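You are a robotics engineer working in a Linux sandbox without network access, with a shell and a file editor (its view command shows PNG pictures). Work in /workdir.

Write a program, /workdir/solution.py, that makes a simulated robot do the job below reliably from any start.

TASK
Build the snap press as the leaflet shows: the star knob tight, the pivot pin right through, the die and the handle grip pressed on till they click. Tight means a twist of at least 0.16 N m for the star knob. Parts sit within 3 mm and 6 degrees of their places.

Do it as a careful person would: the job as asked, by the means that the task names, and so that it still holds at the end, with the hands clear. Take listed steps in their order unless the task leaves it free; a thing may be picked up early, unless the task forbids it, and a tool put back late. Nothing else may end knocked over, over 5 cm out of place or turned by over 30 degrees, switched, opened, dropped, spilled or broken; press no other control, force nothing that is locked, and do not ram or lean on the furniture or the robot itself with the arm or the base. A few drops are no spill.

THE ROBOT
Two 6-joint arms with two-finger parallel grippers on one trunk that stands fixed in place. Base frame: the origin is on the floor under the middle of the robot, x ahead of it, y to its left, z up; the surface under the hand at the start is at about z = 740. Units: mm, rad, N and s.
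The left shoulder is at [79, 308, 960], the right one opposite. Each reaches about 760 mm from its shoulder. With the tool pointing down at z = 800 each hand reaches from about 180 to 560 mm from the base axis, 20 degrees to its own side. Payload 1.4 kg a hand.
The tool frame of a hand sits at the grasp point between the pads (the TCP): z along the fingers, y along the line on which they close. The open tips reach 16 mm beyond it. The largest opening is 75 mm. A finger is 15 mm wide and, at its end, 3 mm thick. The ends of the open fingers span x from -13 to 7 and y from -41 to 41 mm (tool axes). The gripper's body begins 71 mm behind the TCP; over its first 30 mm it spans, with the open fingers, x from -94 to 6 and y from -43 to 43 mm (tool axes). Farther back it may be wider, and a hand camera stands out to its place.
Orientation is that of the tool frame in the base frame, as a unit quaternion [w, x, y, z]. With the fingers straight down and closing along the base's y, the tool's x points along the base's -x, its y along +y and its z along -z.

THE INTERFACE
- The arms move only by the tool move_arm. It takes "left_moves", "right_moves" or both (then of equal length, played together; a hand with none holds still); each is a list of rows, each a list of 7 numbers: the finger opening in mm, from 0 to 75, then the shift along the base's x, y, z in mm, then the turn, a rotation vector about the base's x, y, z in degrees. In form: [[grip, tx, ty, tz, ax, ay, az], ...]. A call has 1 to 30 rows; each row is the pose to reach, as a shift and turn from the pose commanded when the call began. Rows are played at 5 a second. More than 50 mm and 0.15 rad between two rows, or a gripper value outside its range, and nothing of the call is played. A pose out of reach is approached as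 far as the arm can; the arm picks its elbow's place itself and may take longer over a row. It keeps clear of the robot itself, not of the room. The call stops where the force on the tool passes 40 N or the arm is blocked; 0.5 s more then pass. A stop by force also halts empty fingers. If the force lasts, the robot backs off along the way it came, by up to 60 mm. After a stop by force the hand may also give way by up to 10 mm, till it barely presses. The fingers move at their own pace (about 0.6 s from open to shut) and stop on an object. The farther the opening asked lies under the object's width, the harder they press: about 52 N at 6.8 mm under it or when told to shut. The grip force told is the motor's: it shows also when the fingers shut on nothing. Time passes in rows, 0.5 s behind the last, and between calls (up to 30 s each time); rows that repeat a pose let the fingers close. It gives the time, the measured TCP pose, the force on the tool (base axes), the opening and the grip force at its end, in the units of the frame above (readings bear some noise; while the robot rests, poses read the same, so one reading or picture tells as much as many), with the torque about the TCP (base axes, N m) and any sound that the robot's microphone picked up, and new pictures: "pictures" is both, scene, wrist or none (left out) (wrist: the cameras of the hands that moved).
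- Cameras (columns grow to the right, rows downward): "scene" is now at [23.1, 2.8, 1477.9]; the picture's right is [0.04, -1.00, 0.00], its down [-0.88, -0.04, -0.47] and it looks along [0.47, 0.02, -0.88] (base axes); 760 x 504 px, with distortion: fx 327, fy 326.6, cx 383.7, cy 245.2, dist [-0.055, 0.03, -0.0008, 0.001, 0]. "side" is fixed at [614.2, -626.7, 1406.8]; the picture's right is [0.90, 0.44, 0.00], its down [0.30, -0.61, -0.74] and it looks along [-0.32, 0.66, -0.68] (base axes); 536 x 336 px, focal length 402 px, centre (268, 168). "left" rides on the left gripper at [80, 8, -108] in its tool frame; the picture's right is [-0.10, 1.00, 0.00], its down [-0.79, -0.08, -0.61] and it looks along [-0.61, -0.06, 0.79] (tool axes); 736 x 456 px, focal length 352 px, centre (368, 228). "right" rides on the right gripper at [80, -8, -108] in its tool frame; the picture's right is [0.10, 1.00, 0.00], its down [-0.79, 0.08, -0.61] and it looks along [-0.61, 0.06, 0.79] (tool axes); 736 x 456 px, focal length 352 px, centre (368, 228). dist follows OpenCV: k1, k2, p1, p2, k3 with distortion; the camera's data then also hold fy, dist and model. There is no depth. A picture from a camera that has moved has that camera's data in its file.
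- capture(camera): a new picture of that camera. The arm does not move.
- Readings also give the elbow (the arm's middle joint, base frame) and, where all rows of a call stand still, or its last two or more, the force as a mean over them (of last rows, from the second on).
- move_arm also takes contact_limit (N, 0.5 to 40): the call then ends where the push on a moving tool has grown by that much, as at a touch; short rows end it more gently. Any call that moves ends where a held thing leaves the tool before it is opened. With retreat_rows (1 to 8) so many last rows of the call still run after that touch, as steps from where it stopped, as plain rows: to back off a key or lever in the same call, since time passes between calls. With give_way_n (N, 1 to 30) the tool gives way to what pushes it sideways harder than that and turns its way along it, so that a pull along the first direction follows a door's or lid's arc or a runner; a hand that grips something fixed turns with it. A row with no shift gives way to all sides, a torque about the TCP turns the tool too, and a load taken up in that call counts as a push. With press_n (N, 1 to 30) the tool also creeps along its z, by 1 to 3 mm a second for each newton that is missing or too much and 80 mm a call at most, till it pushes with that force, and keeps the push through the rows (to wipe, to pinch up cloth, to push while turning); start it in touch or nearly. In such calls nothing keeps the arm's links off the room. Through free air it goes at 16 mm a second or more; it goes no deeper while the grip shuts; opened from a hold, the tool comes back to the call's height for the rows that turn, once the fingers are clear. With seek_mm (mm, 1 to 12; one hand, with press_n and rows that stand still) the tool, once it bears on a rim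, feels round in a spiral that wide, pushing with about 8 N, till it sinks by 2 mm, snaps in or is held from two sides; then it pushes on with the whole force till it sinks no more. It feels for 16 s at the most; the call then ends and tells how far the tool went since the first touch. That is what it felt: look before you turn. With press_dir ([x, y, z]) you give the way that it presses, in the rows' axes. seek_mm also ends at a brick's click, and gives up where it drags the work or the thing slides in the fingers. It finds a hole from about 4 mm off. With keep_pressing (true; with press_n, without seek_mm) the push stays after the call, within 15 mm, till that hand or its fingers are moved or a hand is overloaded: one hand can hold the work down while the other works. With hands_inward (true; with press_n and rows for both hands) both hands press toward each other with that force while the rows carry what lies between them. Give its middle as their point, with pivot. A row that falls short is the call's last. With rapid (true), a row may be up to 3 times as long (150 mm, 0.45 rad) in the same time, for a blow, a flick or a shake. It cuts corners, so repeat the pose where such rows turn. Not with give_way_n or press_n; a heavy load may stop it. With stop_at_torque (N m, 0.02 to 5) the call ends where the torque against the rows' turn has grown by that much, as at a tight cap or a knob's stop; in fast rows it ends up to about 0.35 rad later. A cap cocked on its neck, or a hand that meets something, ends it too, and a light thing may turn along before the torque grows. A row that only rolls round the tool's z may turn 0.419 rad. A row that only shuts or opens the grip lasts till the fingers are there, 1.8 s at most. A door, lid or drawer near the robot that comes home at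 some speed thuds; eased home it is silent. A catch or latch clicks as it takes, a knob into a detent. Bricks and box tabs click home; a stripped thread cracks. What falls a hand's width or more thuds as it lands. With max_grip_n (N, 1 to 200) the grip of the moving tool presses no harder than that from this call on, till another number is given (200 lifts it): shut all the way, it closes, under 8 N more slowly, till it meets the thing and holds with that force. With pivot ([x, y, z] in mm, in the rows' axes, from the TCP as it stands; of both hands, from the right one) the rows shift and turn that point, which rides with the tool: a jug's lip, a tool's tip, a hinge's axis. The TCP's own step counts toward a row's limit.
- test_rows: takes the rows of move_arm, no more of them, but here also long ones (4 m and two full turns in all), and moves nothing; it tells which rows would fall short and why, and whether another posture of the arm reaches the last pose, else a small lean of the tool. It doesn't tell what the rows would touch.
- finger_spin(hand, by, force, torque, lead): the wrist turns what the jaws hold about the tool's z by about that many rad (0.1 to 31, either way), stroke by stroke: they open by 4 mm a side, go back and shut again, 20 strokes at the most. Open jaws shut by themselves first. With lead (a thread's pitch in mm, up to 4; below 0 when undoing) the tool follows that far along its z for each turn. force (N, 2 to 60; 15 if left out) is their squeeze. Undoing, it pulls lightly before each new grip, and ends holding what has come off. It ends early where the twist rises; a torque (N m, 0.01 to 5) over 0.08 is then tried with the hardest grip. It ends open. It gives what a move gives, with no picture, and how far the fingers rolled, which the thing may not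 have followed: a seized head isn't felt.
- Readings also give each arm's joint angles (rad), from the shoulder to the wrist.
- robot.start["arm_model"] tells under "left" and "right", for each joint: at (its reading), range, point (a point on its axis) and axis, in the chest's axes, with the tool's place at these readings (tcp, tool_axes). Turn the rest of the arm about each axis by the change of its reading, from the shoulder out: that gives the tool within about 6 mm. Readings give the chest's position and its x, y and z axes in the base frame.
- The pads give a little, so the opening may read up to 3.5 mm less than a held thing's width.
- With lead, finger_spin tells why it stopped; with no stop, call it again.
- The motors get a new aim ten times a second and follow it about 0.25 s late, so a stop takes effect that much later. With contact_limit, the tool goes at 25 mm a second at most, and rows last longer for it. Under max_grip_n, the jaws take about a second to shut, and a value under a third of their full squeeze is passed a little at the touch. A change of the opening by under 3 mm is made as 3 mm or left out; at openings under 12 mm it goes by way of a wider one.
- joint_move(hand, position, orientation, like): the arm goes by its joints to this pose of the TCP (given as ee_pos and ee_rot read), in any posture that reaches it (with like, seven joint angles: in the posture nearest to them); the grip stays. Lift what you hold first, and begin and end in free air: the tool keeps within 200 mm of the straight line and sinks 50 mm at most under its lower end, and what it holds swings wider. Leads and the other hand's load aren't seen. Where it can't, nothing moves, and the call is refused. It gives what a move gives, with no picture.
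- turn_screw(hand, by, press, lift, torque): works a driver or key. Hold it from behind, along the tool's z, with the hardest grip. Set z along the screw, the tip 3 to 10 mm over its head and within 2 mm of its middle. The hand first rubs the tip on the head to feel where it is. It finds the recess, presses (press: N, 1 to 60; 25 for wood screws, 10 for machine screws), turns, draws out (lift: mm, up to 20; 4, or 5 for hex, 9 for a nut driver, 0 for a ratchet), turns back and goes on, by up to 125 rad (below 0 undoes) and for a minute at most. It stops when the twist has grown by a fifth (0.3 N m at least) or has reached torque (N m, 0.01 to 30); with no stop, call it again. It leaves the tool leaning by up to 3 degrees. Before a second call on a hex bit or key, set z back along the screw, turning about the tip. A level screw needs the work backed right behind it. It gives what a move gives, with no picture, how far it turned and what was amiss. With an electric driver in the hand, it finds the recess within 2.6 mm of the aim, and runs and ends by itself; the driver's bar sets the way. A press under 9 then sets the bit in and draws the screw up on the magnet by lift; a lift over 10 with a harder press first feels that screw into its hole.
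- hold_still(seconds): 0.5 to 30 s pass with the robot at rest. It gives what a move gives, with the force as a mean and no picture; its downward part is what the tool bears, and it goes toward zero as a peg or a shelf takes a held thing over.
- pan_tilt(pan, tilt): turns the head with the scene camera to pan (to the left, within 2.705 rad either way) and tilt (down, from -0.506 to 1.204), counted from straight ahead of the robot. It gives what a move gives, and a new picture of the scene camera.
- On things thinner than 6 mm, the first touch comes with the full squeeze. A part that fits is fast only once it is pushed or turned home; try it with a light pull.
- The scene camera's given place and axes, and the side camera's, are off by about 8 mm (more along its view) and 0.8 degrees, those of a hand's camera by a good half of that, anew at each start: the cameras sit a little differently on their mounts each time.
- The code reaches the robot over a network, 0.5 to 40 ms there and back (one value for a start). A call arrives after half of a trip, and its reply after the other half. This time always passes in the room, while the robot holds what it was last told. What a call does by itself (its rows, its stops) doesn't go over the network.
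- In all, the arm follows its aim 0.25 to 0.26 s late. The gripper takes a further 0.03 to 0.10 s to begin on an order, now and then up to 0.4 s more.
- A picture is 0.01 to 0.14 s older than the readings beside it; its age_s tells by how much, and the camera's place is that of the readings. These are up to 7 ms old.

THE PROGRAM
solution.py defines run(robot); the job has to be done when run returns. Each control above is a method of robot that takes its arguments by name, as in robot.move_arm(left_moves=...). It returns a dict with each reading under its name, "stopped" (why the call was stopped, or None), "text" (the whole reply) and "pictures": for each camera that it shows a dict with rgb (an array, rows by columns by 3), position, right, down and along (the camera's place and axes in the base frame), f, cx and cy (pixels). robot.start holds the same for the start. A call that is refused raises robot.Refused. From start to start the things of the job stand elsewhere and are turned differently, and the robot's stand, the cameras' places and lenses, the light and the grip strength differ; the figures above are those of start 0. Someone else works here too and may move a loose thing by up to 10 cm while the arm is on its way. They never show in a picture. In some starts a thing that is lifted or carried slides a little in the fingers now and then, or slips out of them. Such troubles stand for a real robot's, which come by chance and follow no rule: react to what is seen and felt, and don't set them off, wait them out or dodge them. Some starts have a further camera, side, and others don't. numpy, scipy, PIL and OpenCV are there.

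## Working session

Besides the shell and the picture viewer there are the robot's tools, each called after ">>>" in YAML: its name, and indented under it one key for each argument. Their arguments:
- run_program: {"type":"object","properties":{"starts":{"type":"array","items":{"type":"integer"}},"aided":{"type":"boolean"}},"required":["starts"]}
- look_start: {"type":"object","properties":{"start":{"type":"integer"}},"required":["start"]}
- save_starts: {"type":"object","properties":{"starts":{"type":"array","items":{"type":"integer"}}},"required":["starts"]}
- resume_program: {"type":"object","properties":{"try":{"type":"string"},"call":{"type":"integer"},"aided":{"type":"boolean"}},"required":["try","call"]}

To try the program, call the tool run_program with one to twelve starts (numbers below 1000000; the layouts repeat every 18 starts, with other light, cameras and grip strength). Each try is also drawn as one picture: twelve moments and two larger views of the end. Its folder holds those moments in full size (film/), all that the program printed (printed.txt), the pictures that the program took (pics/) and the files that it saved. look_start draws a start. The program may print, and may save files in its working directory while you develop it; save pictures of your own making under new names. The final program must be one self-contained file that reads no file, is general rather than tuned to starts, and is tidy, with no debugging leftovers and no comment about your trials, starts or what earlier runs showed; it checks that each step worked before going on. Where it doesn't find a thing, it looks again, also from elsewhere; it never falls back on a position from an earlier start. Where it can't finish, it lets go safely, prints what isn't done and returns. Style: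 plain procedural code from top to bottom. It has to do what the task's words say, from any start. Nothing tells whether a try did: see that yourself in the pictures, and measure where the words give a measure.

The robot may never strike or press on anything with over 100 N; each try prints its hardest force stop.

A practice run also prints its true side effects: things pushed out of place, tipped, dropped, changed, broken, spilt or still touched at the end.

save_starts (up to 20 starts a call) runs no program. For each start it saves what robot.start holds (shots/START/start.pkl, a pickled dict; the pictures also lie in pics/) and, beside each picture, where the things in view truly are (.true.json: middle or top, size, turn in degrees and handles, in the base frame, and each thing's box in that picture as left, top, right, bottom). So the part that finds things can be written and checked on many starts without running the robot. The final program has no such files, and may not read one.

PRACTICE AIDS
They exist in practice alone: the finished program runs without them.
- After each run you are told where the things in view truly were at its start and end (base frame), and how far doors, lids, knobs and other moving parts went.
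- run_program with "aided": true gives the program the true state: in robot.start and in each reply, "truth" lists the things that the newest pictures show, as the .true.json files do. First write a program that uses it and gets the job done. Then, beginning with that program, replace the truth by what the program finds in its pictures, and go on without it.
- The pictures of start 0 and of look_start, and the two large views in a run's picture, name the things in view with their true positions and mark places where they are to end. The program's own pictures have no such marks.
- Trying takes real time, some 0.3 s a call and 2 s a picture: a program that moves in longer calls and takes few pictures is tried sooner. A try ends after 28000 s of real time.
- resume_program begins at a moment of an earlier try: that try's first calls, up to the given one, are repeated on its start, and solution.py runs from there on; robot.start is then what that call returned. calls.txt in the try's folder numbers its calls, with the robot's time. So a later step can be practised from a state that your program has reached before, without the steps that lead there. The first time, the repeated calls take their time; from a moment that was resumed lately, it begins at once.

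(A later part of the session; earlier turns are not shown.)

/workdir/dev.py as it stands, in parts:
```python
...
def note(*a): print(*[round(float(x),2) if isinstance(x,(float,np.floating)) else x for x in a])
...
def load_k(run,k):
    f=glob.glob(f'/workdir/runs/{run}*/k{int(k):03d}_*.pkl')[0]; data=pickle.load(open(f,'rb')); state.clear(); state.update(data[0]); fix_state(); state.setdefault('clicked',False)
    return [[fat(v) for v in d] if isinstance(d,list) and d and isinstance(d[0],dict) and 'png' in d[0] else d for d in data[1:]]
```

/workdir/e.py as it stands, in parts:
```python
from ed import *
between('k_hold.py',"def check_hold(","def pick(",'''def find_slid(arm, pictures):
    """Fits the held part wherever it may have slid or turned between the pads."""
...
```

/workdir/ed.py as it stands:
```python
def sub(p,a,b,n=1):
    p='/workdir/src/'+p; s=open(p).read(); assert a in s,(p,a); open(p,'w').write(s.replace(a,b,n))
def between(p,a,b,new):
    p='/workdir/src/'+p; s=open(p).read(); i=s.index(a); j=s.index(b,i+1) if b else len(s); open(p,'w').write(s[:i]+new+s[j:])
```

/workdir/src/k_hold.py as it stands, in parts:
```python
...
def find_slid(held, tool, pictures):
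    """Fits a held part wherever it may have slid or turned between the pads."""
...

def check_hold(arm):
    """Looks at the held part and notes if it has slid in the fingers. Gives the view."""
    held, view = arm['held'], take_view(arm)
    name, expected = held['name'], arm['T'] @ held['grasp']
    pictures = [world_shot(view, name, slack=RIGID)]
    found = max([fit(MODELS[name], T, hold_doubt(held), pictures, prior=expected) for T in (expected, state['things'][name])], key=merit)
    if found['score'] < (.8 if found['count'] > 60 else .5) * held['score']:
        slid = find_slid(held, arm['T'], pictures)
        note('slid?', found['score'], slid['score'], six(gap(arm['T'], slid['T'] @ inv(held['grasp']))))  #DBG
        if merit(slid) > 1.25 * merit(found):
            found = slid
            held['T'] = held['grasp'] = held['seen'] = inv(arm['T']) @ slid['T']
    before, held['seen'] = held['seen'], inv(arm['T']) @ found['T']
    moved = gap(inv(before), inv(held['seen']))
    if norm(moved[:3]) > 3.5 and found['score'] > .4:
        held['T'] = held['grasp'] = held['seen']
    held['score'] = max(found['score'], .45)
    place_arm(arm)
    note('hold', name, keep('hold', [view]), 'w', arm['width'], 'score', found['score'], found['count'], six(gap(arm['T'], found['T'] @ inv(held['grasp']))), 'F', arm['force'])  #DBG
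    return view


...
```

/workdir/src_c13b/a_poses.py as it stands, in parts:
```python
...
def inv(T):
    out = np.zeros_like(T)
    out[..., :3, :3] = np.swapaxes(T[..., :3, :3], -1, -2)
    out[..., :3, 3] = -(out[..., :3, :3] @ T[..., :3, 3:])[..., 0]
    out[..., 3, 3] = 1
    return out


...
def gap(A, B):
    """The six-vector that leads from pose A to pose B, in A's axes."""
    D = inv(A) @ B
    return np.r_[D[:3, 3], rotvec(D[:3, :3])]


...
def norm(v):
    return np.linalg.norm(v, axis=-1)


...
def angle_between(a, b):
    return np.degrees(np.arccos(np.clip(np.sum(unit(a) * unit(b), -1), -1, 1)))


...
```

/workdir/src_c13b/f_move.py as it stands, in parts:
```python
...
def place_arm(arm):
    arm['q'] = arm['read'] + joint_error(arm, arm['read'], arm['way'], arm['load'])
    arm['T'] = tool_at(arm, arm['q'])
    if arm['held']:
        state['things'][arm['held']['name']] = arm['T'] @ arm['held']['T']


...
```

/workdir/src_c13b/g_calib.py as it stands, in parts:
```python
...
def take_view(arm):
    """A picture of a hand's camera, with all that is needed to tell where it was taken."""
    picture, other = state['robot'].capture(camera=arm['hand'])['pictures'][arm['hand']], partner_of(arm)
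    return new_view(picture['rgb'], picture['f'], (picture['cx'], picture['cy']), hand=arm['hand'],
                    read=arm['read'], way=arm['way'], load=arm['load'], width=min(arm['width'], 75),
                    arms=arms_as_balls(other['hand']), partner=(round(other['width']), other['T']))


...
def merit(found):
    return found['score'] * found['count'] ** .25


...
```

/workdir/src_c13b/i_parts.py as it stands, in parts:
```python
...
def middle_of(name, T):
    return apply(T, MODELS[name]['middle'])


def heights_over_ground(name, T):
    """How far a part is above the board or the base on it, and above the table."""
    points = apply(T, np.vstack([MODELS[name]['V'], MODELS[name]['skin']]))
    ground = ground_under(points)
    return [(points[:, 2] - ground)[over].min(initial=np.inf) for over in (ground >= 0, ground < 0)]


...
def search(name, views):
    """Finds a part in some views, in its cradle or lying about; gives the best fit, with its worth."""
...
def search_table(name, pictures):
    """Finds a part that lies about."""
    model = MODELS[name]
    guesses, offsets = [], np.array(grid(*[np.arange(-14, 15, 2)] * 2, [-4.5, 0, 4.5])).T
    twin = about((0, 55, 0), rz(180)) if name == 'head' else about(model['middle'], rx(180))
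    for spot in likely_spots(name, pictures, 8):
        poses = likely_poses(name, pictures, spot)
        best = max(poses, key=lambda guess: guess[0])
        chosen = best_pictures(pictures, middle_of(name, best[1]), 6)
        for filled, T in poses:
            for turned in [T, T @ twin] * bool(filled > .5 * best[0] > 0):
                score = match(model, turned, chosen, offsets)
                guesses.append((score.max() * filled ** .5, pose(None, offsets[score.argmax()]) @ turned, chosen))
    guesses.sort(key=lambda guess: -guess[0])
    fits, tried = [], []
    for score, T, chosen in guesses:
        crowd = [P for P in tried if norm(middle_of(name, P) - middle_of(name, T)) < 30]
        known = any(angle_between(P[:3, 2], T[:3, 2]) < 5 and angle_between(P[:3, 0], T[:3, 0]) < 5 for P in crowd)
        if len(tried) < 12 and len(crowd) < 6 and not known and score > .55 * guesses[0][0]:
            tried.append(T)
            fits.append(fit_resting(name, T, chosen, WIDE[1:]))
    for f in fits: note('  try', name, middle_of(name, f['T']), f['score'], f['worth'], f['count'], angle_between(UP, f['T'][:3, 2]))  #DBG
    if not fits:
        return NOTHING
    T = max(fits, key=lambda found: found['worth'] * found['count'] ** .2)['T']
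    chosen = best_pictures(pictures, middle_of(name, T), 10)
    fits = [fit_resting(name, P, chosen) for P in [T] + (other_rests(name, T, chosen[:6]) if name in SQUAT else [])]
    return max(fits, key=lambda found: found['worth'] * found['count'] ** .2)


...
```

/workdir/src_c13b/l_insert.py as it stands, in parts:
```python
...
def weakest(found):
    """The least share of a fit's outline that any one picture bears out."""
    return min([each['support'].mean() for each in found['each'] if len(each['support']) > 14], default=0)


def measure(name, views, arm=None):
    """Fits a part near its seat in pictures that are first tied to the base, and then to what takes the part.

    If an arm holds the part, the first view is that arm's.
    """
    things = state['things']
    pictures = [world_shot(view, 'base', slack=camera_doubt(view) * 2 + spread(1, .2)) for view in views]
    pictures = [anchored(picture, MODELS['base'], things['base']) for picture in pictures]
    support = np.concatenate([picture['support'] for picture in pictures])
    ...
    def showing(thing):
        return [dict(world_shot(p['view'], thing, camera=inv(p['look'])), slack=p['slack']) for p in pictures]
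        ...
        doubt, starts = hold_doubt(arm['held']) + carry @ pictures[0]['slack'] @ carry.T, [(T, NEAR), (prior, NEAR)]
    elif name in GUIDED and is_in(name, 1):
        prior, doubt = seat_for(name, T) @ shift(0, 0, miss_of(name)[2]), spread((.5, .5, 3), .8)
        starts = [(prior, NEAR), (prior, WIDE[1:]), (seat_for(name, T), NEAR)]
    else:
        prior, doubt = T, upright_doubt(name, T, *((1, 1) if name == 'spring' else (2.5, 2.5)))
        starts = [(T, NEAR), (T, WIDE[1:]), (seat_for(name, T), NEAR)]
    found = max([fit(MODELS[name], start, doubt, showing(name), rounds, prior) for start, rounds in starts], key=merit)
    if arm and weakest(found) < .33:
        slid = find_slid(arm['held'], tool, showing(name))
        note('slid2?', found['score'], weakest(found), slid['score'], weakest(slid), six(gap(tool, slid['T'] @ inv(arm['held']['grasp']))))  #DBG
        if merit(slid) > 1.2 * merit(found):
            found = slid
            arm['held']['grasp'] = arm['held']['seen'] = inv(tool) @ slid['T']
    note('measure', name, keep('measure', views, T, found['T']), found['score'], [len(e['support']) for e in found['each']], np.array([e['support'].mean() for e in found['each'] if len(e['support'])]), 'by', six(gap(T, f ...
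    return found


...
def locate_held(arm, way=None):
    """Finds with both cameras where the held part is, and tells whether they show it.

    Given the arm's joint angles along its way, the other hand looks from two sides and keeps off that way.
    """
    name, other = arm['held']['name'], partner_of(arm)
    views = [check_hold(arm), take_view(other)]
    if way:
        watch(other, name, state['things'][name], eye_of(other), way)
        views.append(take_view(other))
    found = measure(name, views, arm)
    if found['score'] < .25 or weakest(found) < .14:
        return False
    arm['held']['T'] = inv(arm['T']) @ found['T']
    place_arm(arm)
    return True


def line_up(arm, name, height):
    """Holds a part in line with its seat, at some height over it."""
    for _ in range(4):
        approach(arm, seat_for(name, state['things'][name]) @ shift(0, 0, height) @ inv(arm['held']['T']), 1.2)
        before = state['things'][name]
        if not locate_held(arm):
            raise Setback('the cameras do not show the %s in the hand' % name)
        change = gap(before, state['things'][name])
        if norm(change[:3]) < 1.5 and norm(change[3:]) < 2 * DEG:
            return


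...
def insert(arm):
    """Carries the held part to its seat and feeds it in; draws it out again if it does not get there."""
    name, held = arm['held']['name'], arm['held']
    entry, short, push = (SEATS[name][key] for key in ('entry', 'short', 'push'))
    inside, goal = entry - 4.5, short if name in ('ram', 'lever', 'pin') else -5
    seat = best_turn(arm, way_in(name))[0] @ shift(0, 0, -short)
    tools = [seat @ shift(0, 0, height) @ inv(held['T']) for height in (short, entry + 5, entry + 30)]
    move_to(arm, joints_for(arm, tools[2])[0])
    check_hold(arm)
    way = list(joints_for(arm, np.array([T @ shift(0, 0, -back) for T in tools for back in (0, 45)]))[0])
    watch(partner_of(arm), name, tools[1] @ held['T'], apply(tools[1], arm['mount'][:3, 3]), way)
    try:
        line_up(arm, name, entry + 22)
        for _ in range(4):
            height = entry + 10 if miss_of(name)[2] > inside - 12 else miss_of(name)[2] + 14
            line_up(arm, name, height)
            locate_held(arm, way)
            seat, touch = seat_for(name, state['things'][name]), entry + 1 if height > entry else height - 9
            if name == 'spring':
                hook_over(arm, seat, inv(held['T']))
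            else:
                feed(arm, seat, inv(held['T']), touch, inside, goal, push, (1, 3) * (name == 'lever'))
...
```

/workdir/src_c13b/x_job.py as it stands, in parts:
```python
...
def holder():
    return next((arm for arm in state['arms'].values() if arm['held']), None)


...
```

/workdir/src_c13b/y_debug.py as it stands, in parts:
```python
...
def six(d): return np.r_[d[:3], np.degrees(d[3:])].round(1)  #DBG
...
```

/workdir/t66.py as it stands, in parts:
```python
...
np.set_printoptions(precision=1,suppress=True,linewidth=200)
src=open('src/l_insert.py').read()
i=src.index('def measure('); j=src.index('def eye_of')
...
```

```bash
cd /workdir && python3 - <<'E'
from ed import *
sub('k_hold.py',"""        if merit(slid) > 1.25 * merit(found):
""","""        if merit(slid) > merit(found) and slid['score'] > found['score'] + .15 + apart(name, slid['T'], expected) / 150:
""")
sub('i_parts.py',"""def heights_over_ground""","""def apart(name, A, B):
    return norm(middle_of(name, A) - middle_of(name, B))


def heights_over_ground""")
sub('i_parts.py',"norm(middle_of(name, P) - middle_of(name, T)) < 30","apart(name, P, T) < 30")
between('l_insert.py',"    if arm and weakest(found) < .33:","    note('measure'","""    if arm:
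        found = follow_slide(arm, found, tool, showing(name))
""")
sub('l_insert.py',"def measure(name, views, arm=None):",'''def follow_slide(arm, found, tool, pictures):
    """Notes if a fit shows that the held part has slid in the fingers; in place of a poor fit, it looks for a better one."""
    held, better = arm['held'], False
    if weakest(found) < max(.33, .6 * held['score']):
        slid = find_slid(held, tool, pictures)
        note('slid2?', found['score'], weakest(found), slid['score'], weakest(slid), six(gap(tool, slid['T'] @ inv(held['grasp']))))  #DBG
        better = merit(slid) > 1.2 * merit(found)
        found = slid if better else found
    grasp = arm['mount'] @ found['each'][0]['T']
    if better or weakest(found) > .33 and apart(held['name'], grasp, held['grasp']) > 3.5:
        note('new grasp', six(gap(inv(held['grasp']), inv(grasp))))  #DBG
        held['grasp'] = held['seen'] = grasp
    return found


def measure(name, views, arm=None):''')
sub('l_insert.py',"views = [check_hold(arm), take_view(other)]","views = [take_view(arm), take_view(other)]")
sub('l_insert.py',"""    check_hold(arm)
    way = list""","""    way = list""")
sub('l_insert.py',"""    try:
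        line_up(arm, name, entry + 22)""","""    try:
        locate_held(arm)
        line_up(arm, name, entry + 22)""")
E
cat > t74.py <<'E'
"""replays each hold's measures with the present logic"""
exec(open('dev.py').read())
import io,contextlib,sys,re,copy
np.set_printoptions(precision=1,suppress=True,linewidth=200)
half=int(sys.argv[1]); keep=lambda *a:''
runs=sorted(glob.glob('runs/04[5-9]*')+glob.glob('runs/05[023]*'))
if len(sys.argv)>2: runs=[r for r in runs if any(s in r for s in sys.argv[2:])]
for d in runs[half::2] if half<2 else runs:
    mine=None; fresh=False; lastk=None
    for l in open(d+'/notes.txt').read().split('\n'):
        if 'at grasp' in l: fresh=True; mine=None
        m=re.search(r'\] (hold|measure) (\w+) k(\d+)@\d+ ',l)
        if not m: continue
        name=m[2]
        if m[1]=='hold':
            if fresh:
                load_k(d[5:],m[3]); mine=copy.deepcopy(holder()['held']); fresh=False; first=True
            continue
        views,T0,T1=load_k(d[5:],m[3]); arm=holder()
        if not arm or mine is None: continue
        arm['held']=mine; place_arm(arm); out=io.StringIO()
        try:
            with contextlib.redirect_stdout(out): f=measure(name,views,arm)
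        except Setback as e: print(d[5:],name,m[3],'SETBACK',e); continue
        ok=not(f['score']<.25 or weakest(f)<.14)
        if ok: mine['T']=inv(arm['T'])@f['T']
        old=re.search(r'@\d+ ([\d.]+) \[.*?\] \[(.*?)\]',l)
        print(d[5:],name,m[3],'%.1f'%apart(name,f['T'],T1),'%.1f'%angle_between(f['T'][:3,2],T1[:3,2]),'old',old[1],'%.2f'%min(map(float,old[2].split())),'new %.2f'%f['score'],'%.2f'%weakest(f),'S'*('slid2' in out.getvalue()),'G'*('new grasp' in out.getvalue()),flush=True)
E
export OMP_NUM_THREADS=1 OPENBLAS_NUM_THREADS=1; (timeout 570 python3 t74.py 0 > o0.txt 2>&1 & timeout 570 python3 t74.py 1 > o1.txt 2>&1; wait); wc -l o0.txt o1.txt; tail -n1 o0.txt o1.txt; cat o0.txt o1.txt | awk '$4>1.5 || $5>3'
```

```text
  776 o0.txt
  773 o1.txt
 1549 total
==> o0.txt <==
053_start131 grip 129 0.0 0.0 old 0.85 0.82 new 0.85 0.82  

==> o1.txt <==
053_start154 grip 156 0.0 0.0 old 0.75 0.66 new 0.75 0.66  
045_start103 knob 069 1.7 0.3 old 0.52 0.41 new 0.48 0.37  
045_start103 knob 087 2.3 1.5 old 0.53 0.53 new 0.53 0.52  
045_start103 ram 124 2.2 0.6 old 0.68 0.70 new 0.68 0.70  
045_start103 grip 195 SETBACK the press is not where it was
045_start103 grip 199 SETBACK the press is not where it was
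045_start103 grip 201 5.1 0.8 old 0.46 0.42 new 0.50 0.48  
045_start106 grip 130 1.9 0.2 old 0.81 0.79 new 0.82 0.79  
045_start106 grip 132 1.7 0.4 old 0.81 0.78 new 0.81 0.78  
045_start118 die 026 0.9 5.9 old 0.38 0.27 new 0.31 0.18 S 
045_start118 die 028 1.6 8.4 old 0.37 0.25 new 0.36 0.30 S 
045_start118 die 030 1.2 7.4 old 0.37 0.23 new 0.35 0.27 S 
045_start118 die 032 1.7 7.2 old 0.28 0.05 new 0.28 0.05 S 
045_start118 die 034 1.0 6.4 old 0.28 0.11 new 0.31 0.14 S 
045_start118 die 051 4.3 33.6 old 0.28 0.26 new 0.29 0.26 S G
045_start118 die 053 1.9 18.9 old 0.23 0.14 new 0.24 0.18 S 
045_start118 die 064 6.4 2.6 old 0.32 0.13 new 0.31 0.21 S G
046_start114 spring 061 4.6 0.1 old 0.67 0.73 new 0.68 0.73  
047_start109 ram 090 2.3 0.1 old 0.62 0.53 new 0.70 0.64  
047_start111 knob 038 1.7 0.2 old 0.63 0.61 new 0.61 0.61  
047_start111 lever 088 2.7 0.4 old 0.67 0.69 new 0.72 0.68  
047_start111 lever 090 2.4 0.4 old 0.75 0.75 new 0.72 0.70  
047_start111 lever 092 1.6 0.4 old 0.77 0.70 new 0.77 0.71  
047_start113 knob 043 2.2 0.2 old 0.56 0.57 new 0.58 0.57  
047_start113 knob 045 2.4 0.2 old 0.58 0.55 new 0.58 0.55  
047_start113 knob 047 2.5 0.2 old 0.6 0.61 new 0.59 0.60  
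049_start115 knob 045 1.6 0.4 old 0.56 0.50 new 0.54 0.48  
049_start122 die 006 5.1 30.0 old 0.53 0.55 new 0.57 0.60  
049_start122 die 008 6.6 34.0 old 0.5 0.54 new 0.73 0.84  
049_start122 die 010 6.5 33.5 old 0.49 0.53 new 0.71 0.81  
049_start122 die 012 6.4 34.3 old 0.52 0.57 new 0.72 0.82  
049_start122 die 014 4.4 33.5 old 0.49 0.43 new 0.69 0.72  
049_start122 die 016 4.8 35.0 old 0.49 0.43 new 0.66 0.69  
049_start122 die 018 4.4 34.4 old 0.49 0.40 new 0.66 0.71  
049_start122 die 020 4.9 35.6 old 0.54 0.57 new 0.66 0.70  
049_start122 knob 049 1.8 1.8 old 0.64 0.63 new 0.55 0.53  
049_start122 spring 071 3.1 0.5 old 0.52 0.41 new 0.49 0.52  
050_start125 knob 045 3.5 5.6 old 0.45 0.33 new 0.48 0.49  
050_start125 spring 059 3.3 0.8 old 0.46 0.46 new 0.49 0.54  
052_start142 ram 082 1.9 0.2 old 0.68 0.66 new 0.71 0.72  
045_start117 knob 044 1.2 4.3 old 0.49 0.48 new 0.47 0.47  
046_start120 knob 035 1.9 0.2 old 0.51 0.46 new 0.51 0.47  
046_start120 knob 037 2.2 0.0 old 0.52 0.47 new 0.52 0.46  
046_start120 knob 039 1.7 0.2 old 0.48 0.40 new 0.49 0.44  
046_start120 grip 123 1.6 0.4 old 0.79 0.70 new 0.81 0.75  
046_start120 grip 135 1.9 0.8 old 0.64 0.54 new 0.65 0.56  
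046_start120 grip 143 1.8 0.2 old 0.73 0.66 new 0.75 0.73  
046_start136 knob 039 1.8 0.3 old 0.41 0.20 new 0.57 0.58  
046_start136 knob 041 3.3 0.2 old 0.45 0.26 new 0.53 0.53  
046_start136 knob 051 2.1 0.2 old 0.51 0.32 new 0.54 0.41  
046_start136 grip 128 4.0 3.3 old 0.63 0.47 new 0.67 0.48 S 
049_start116 knob 037 2.0 0.1 old 0.38 0.34 new 0.57 0.44  
049_start116 knob 041 5.0 1.3 old 0.47 0.17 new 0.58 0.40  
049_start116 knob 043 7.3 4.5 old 0.41 0.34 new 0.53 0.38  
049_start116 knob 045 8.8 0.8 old 0.38 0.13 new 0.54 0.34  
049_start116 knob 056 4.1 1.5 old 0.32 0.23 new 0.57 0.48  
049_start116 knob 058 4.0 1.2 old 0.35 0.28 new 0.55 0.48  
049_start116 knob 060 8.2 2.4 old 0.43 0.30 new 0.56 0.57  
049_start116 knob 062 7.7 2.4 old 0.43 0.15 new 0.48 0.21 S G
049_start116 knob 064 6.4 2.2 old 0.46 0.22 new 0.56 0.56  G
049_start116 knob 066 6.6 2.1 old 0.49 0.25 new 0.56 0.57  
049_start116 knob 068 1.8 0.5 old 0.38 0.26 new 0.52 0.47  
049_start116 spring 088 4.0 0.9 old 0.54 0.43 new 0.51 0.33 S 
049_start116 spring 090 2.7 0.3 old 0.6 0.61 new 0.65 0.68  
049_start121 head 043 8.8 5.6 old 0.45 0.25 new 0.50 0.43  
049_start121 head 045 2.0 1.0 old 0.62 0.60 new 0.64 0.60  
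049_start121 head 051 2.0 0.2 old 0.63 0.60 new 0.65 0.63 S G
049_start121 knob 062 4.2 2.0 old 0.48 0.40 new 0.50 0.42 S G
049_start121 knob 064 2.8 0.8 old 0.53 0.47 new 0.52 0.45  
049_start121 knob 066 3.3 1.2 old 0.5 0.34 new 0.50 0.40  
049_start121 knob 068 4.1 2.2 old 0.44 0.31 new 0.37 0.20 S 
049_start121 knob 070 11.1 5.4 old 0.53 0.43 new 0.32 0.07 S G
049_start121 knob 072 5.5 3.8 old 0.51 0.34 new 0.37 0.07 S 
049_start121 knob 084 2.7 0.2 old 0.56 0.43 new 0.51 0.35  
049_start121 knob 088 2.5 1.2 old 0.48 0.11 new 0.53 0.49  
049_start121 knob 090 8.2 3.6 old 0.52 0.51 new 0.47 0.45  
049_start121 knob 095 3.7 1.2 old 0.54 0.45 new 0.50 0.50  
049_start121 knob 097 3.7 0.3 old 0.58 0.50 new 0.54 0.51  G
049_start121 knob 099 1.6 0.6 old 0.56 0.44 new 0.57 0.53  
049_start121 spring 125 6.8 2.0 old 0.59 0.49 new 0.70 0.73 S G
049_start121 spring 127 9.7 1.7 old 0.55 0.35 new 0.57 0.47  
049_start121 spring 129 6.3 2.1 old 0.61 0.60 new 0.58 0.47  
049_start121 spring 131 6.2 2.1 old 0.57 0.49 new 0.58 0.47  
049_start121 spring 133 5.2 2.7 old 0.52 0.44 new 0.56 0.45  
049_start121 spring 135 7.4 1.7 old 0.66 0.61 new 0.64 0.59  
049_start121 lever 167 4.2 1.1 old 0.64 0.65 new 0.66 0.63  
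050_start126 head 035 7.2 2.5 old 0.4 0.27 new 0.45 0.35 S G
050_start126 head 037 7.3 3.1 old 0.39 0.28 new 0.47 0.36 S 
050_start126 head 039 7.3 3.5 old 0.39 0.27 new 0.45 0.36 S 
050_start126 head 045 2.8 1.0 old 0.51 0.39 new 0.49 0.35 S 
050_start126 head 047 5.2 0.8 old 0.45 0.44 new 0.44 0.43  G
050_start126 head 054 1.6 0.2 old 0.51 0.42 new 0.50 0.44  
050_start126 head 081 3.0 0.4 old 0.55 0.50 new 0.56 0.51  
050_start126 head 083 1.9 0.4 old 0.46 0.36 new 0.47 0.32 S 
050_start137 spring 069 2.9 11.4 old 0.45 0.35 new 0.55 0.57 S G
050_start137 spring 071 3.5 10.5 old 0.57 0.51 new 0.60 0.59  
050_start137 spring 073 2.7 11.3 old 0.55 0.48 new 0.57 0.56  
050_start137 spring 075 3.2 10.9 old 0.57 0.41 new 0.54 0.51  
050_start137 spring 077 1.1 10.3 old 0.64 0.61 new 0.53 0.52  G
052_start135 spring 068 3.9 1.0 old 0.53 0.51 new 0.45 0.42  G
052_start135 spring 070 2.4 0.3 old 0.48 0.44 new 0.45 0.38  
052_start135 spring 072 2.2 0.6 old 0.54 0.46 new 0.49 0.42  
052_start135 spring 074 6.0 1.2 old 0.37 0.36 new 0.44 0.44  
052_start135 spring 076 3.6 1.2 old 0.48 0.44 new 0.41 0.42  
052_start135 spring 078 2.9 1.0 old 0.51 0.48 new 0.41 0.42  
052_start135 spring 080 3.3 1.3 old 0.53 0.47 new 0.45 0.40  
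052_start135 spring 082 6.8 1.5 old 0.55 0.57 new 0.47 0.48  
052_start141 ram 091 1.6 0.6 old 0.53 0.57 new 0.56 0.61  
053_start127 knob 040 22.3 12.7 old 0.41 0.42 new 0.46 0.32 S 
053_start127 knob 046 22.2 11.8 old 0.41 0.42 new 0.46 0.29 S 
053_start127 spring 085 2.4 0.2 old 0.53 0.54 new 0.58 0.58  
```

```bash
cd /workdir; ls; diff -r src src_c13b; wc -l src/*.py
```

```text
body.py
build.sh
dbg.py
dev.py
e.py
ed.py
f_base.py
f_crad.py
f_fing.py
f_head.py
f_kin.py
f_kin2.py
f_kin3.py
f_leaf.py
f_press.py
f_small.py
kin.py
lib0.py
mont.py
n.sh
o0.txt
o1.txt
pics
runs
s.sh
sf.py
shapefit.py
shots
solution.py
src
src_c10a
src_c11a
src_c12a
src_c13a
src_c13b
src_c4
src_c8
src_c9
start0
states
summ.py
t1.py
t10.py
t11.py
t12.py
t13.py
t14.py
t15.py
t16.py
t17.py
t18.py
t19.py
t2.py
t20.py
t21.py
t22.py
t23.py
t24.py
t25.py
t26.py
t27.py
t28.py
t29.py
t3.py
t30.py
t31.py
t32.py
t33.py
t34.py
t35.py
t36.py
t37.py
t38.py
t39.py
t4.py
t40.py
t41.py
t42.py
t43.py
t44.py
t45.py
t46.py
t47.py
t48.py
t49.py
t5.py
t50.py
t51.py
t52.py
t53.py
t54.py
t55.py
t56.py
t57.py
t58.py
t59.py
t6.py
t60.py
t61.py
t62.py
t63.py
t64.py
t65.py
t66.py
t67.py
t68.py
t69.py
t7.py
t70.py
t71.py
t72.py
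t73.py
t74.py
t8.py
t9.py
tr.py
v
vcore.py
vk.py
vm.py
vz.py
diff -r src/i_parts.py src_c13b/i_parts.py
181,184d180
< def apart(name, A, B):
<     return norm(middle_of(name, A) - middle_of(name, B))
< 
< 
267c263
<         crowd = [P for P in tried if apart(name, P, T) < 30]
---
>         crowd = [P for P in tried if norm(middle_of(name, P) - middle_of(name, T)) < 30]
diff -r src/k_hold.py src_c13b/k_hold.py
35c35
<         if merit(slid) > merit(found) and slid['score'] > found['score'] + .15 + apart(name, slid['T'], expected) / 150:
---
>         if merit(slid) > 1.25 * merit(found):
diff -r src/l_insert.py src_c13b/l_insert.py
86,100d85
< def follow_slide(arm, found, tool, pictures):
<     """Notes if a fit shows that the held part has slid in the fingers; in place of a poor fit, it looks for a better one."""
<     held, better = arm['held'], False
<     if weakest(found) < max(.33, .6 * held['score']):
<         slid = find_slid(held, tool, pictures)
<         note('slid2?', found['score'], weakest(found), slid['score'], weakest(slid), six(gap(tool, slid['T'] @ inv(held['grasp']))))  #DBG
<         better = merit(slid) > 1.2 * merit(found)
<         found = slid if better else found
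<     grasp = arm['mount'] @ found['each'][0]['T']
<     if better or weakest(found) > .33 and apart(held['name'], grasp, held['grasp']) > 3.5:
<         note('new grasp', six(gap(inv(held['grasp']), inv(grasp))))  #DBG
<         held['grasp'] = held['seen'] = grasp
<     return found
< 
< 
134,135c119,124
<     if arm:
<         found = follow_slide(arm, found, tool, showing(name))
---
>     if arm and weakest(found) < .33:
>         slid = find_slid(arm['held'], tool, showing(name))
>         note('slid2?', found['score'], weakest(found), slid['score'], weakest(slid), six(gap(tool, slid['T'] @ inv(arm['held']['grasp']))))  #DBG
>         if merit(slid) > 1.2 * merit(found):
>             found = slid
>             arm['held']['grasp'] = arm['held']['seen'] = inv(tool) @ slid['T']
150c139
<     views = [take_view(arm), take_view(other)]
---
>     views = [check_hold(arm), take_view(other)]
243a233
>     check_hold(arm)
247d236
<         locate_held(arm)
   138 src/a_poses.py
   214 src/b_shapes.py
   182 src/c_vision.py
   115 src/d_arm.py
   145 src/e_plan.py
   208 src/f_move.py
   127 src/g_calib.py
   214 src/h_find.py
   339 src/i_parts.py
   182 src/j_grasp.py
   129 src/k_hold.py
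    76 src/k_room.py
   344 src/l_insert.py
    65 src/m_knob.py
   165 src/x_job.py
    56 src/y_debug.py
    13 src/z_run.py
  2712 total
```

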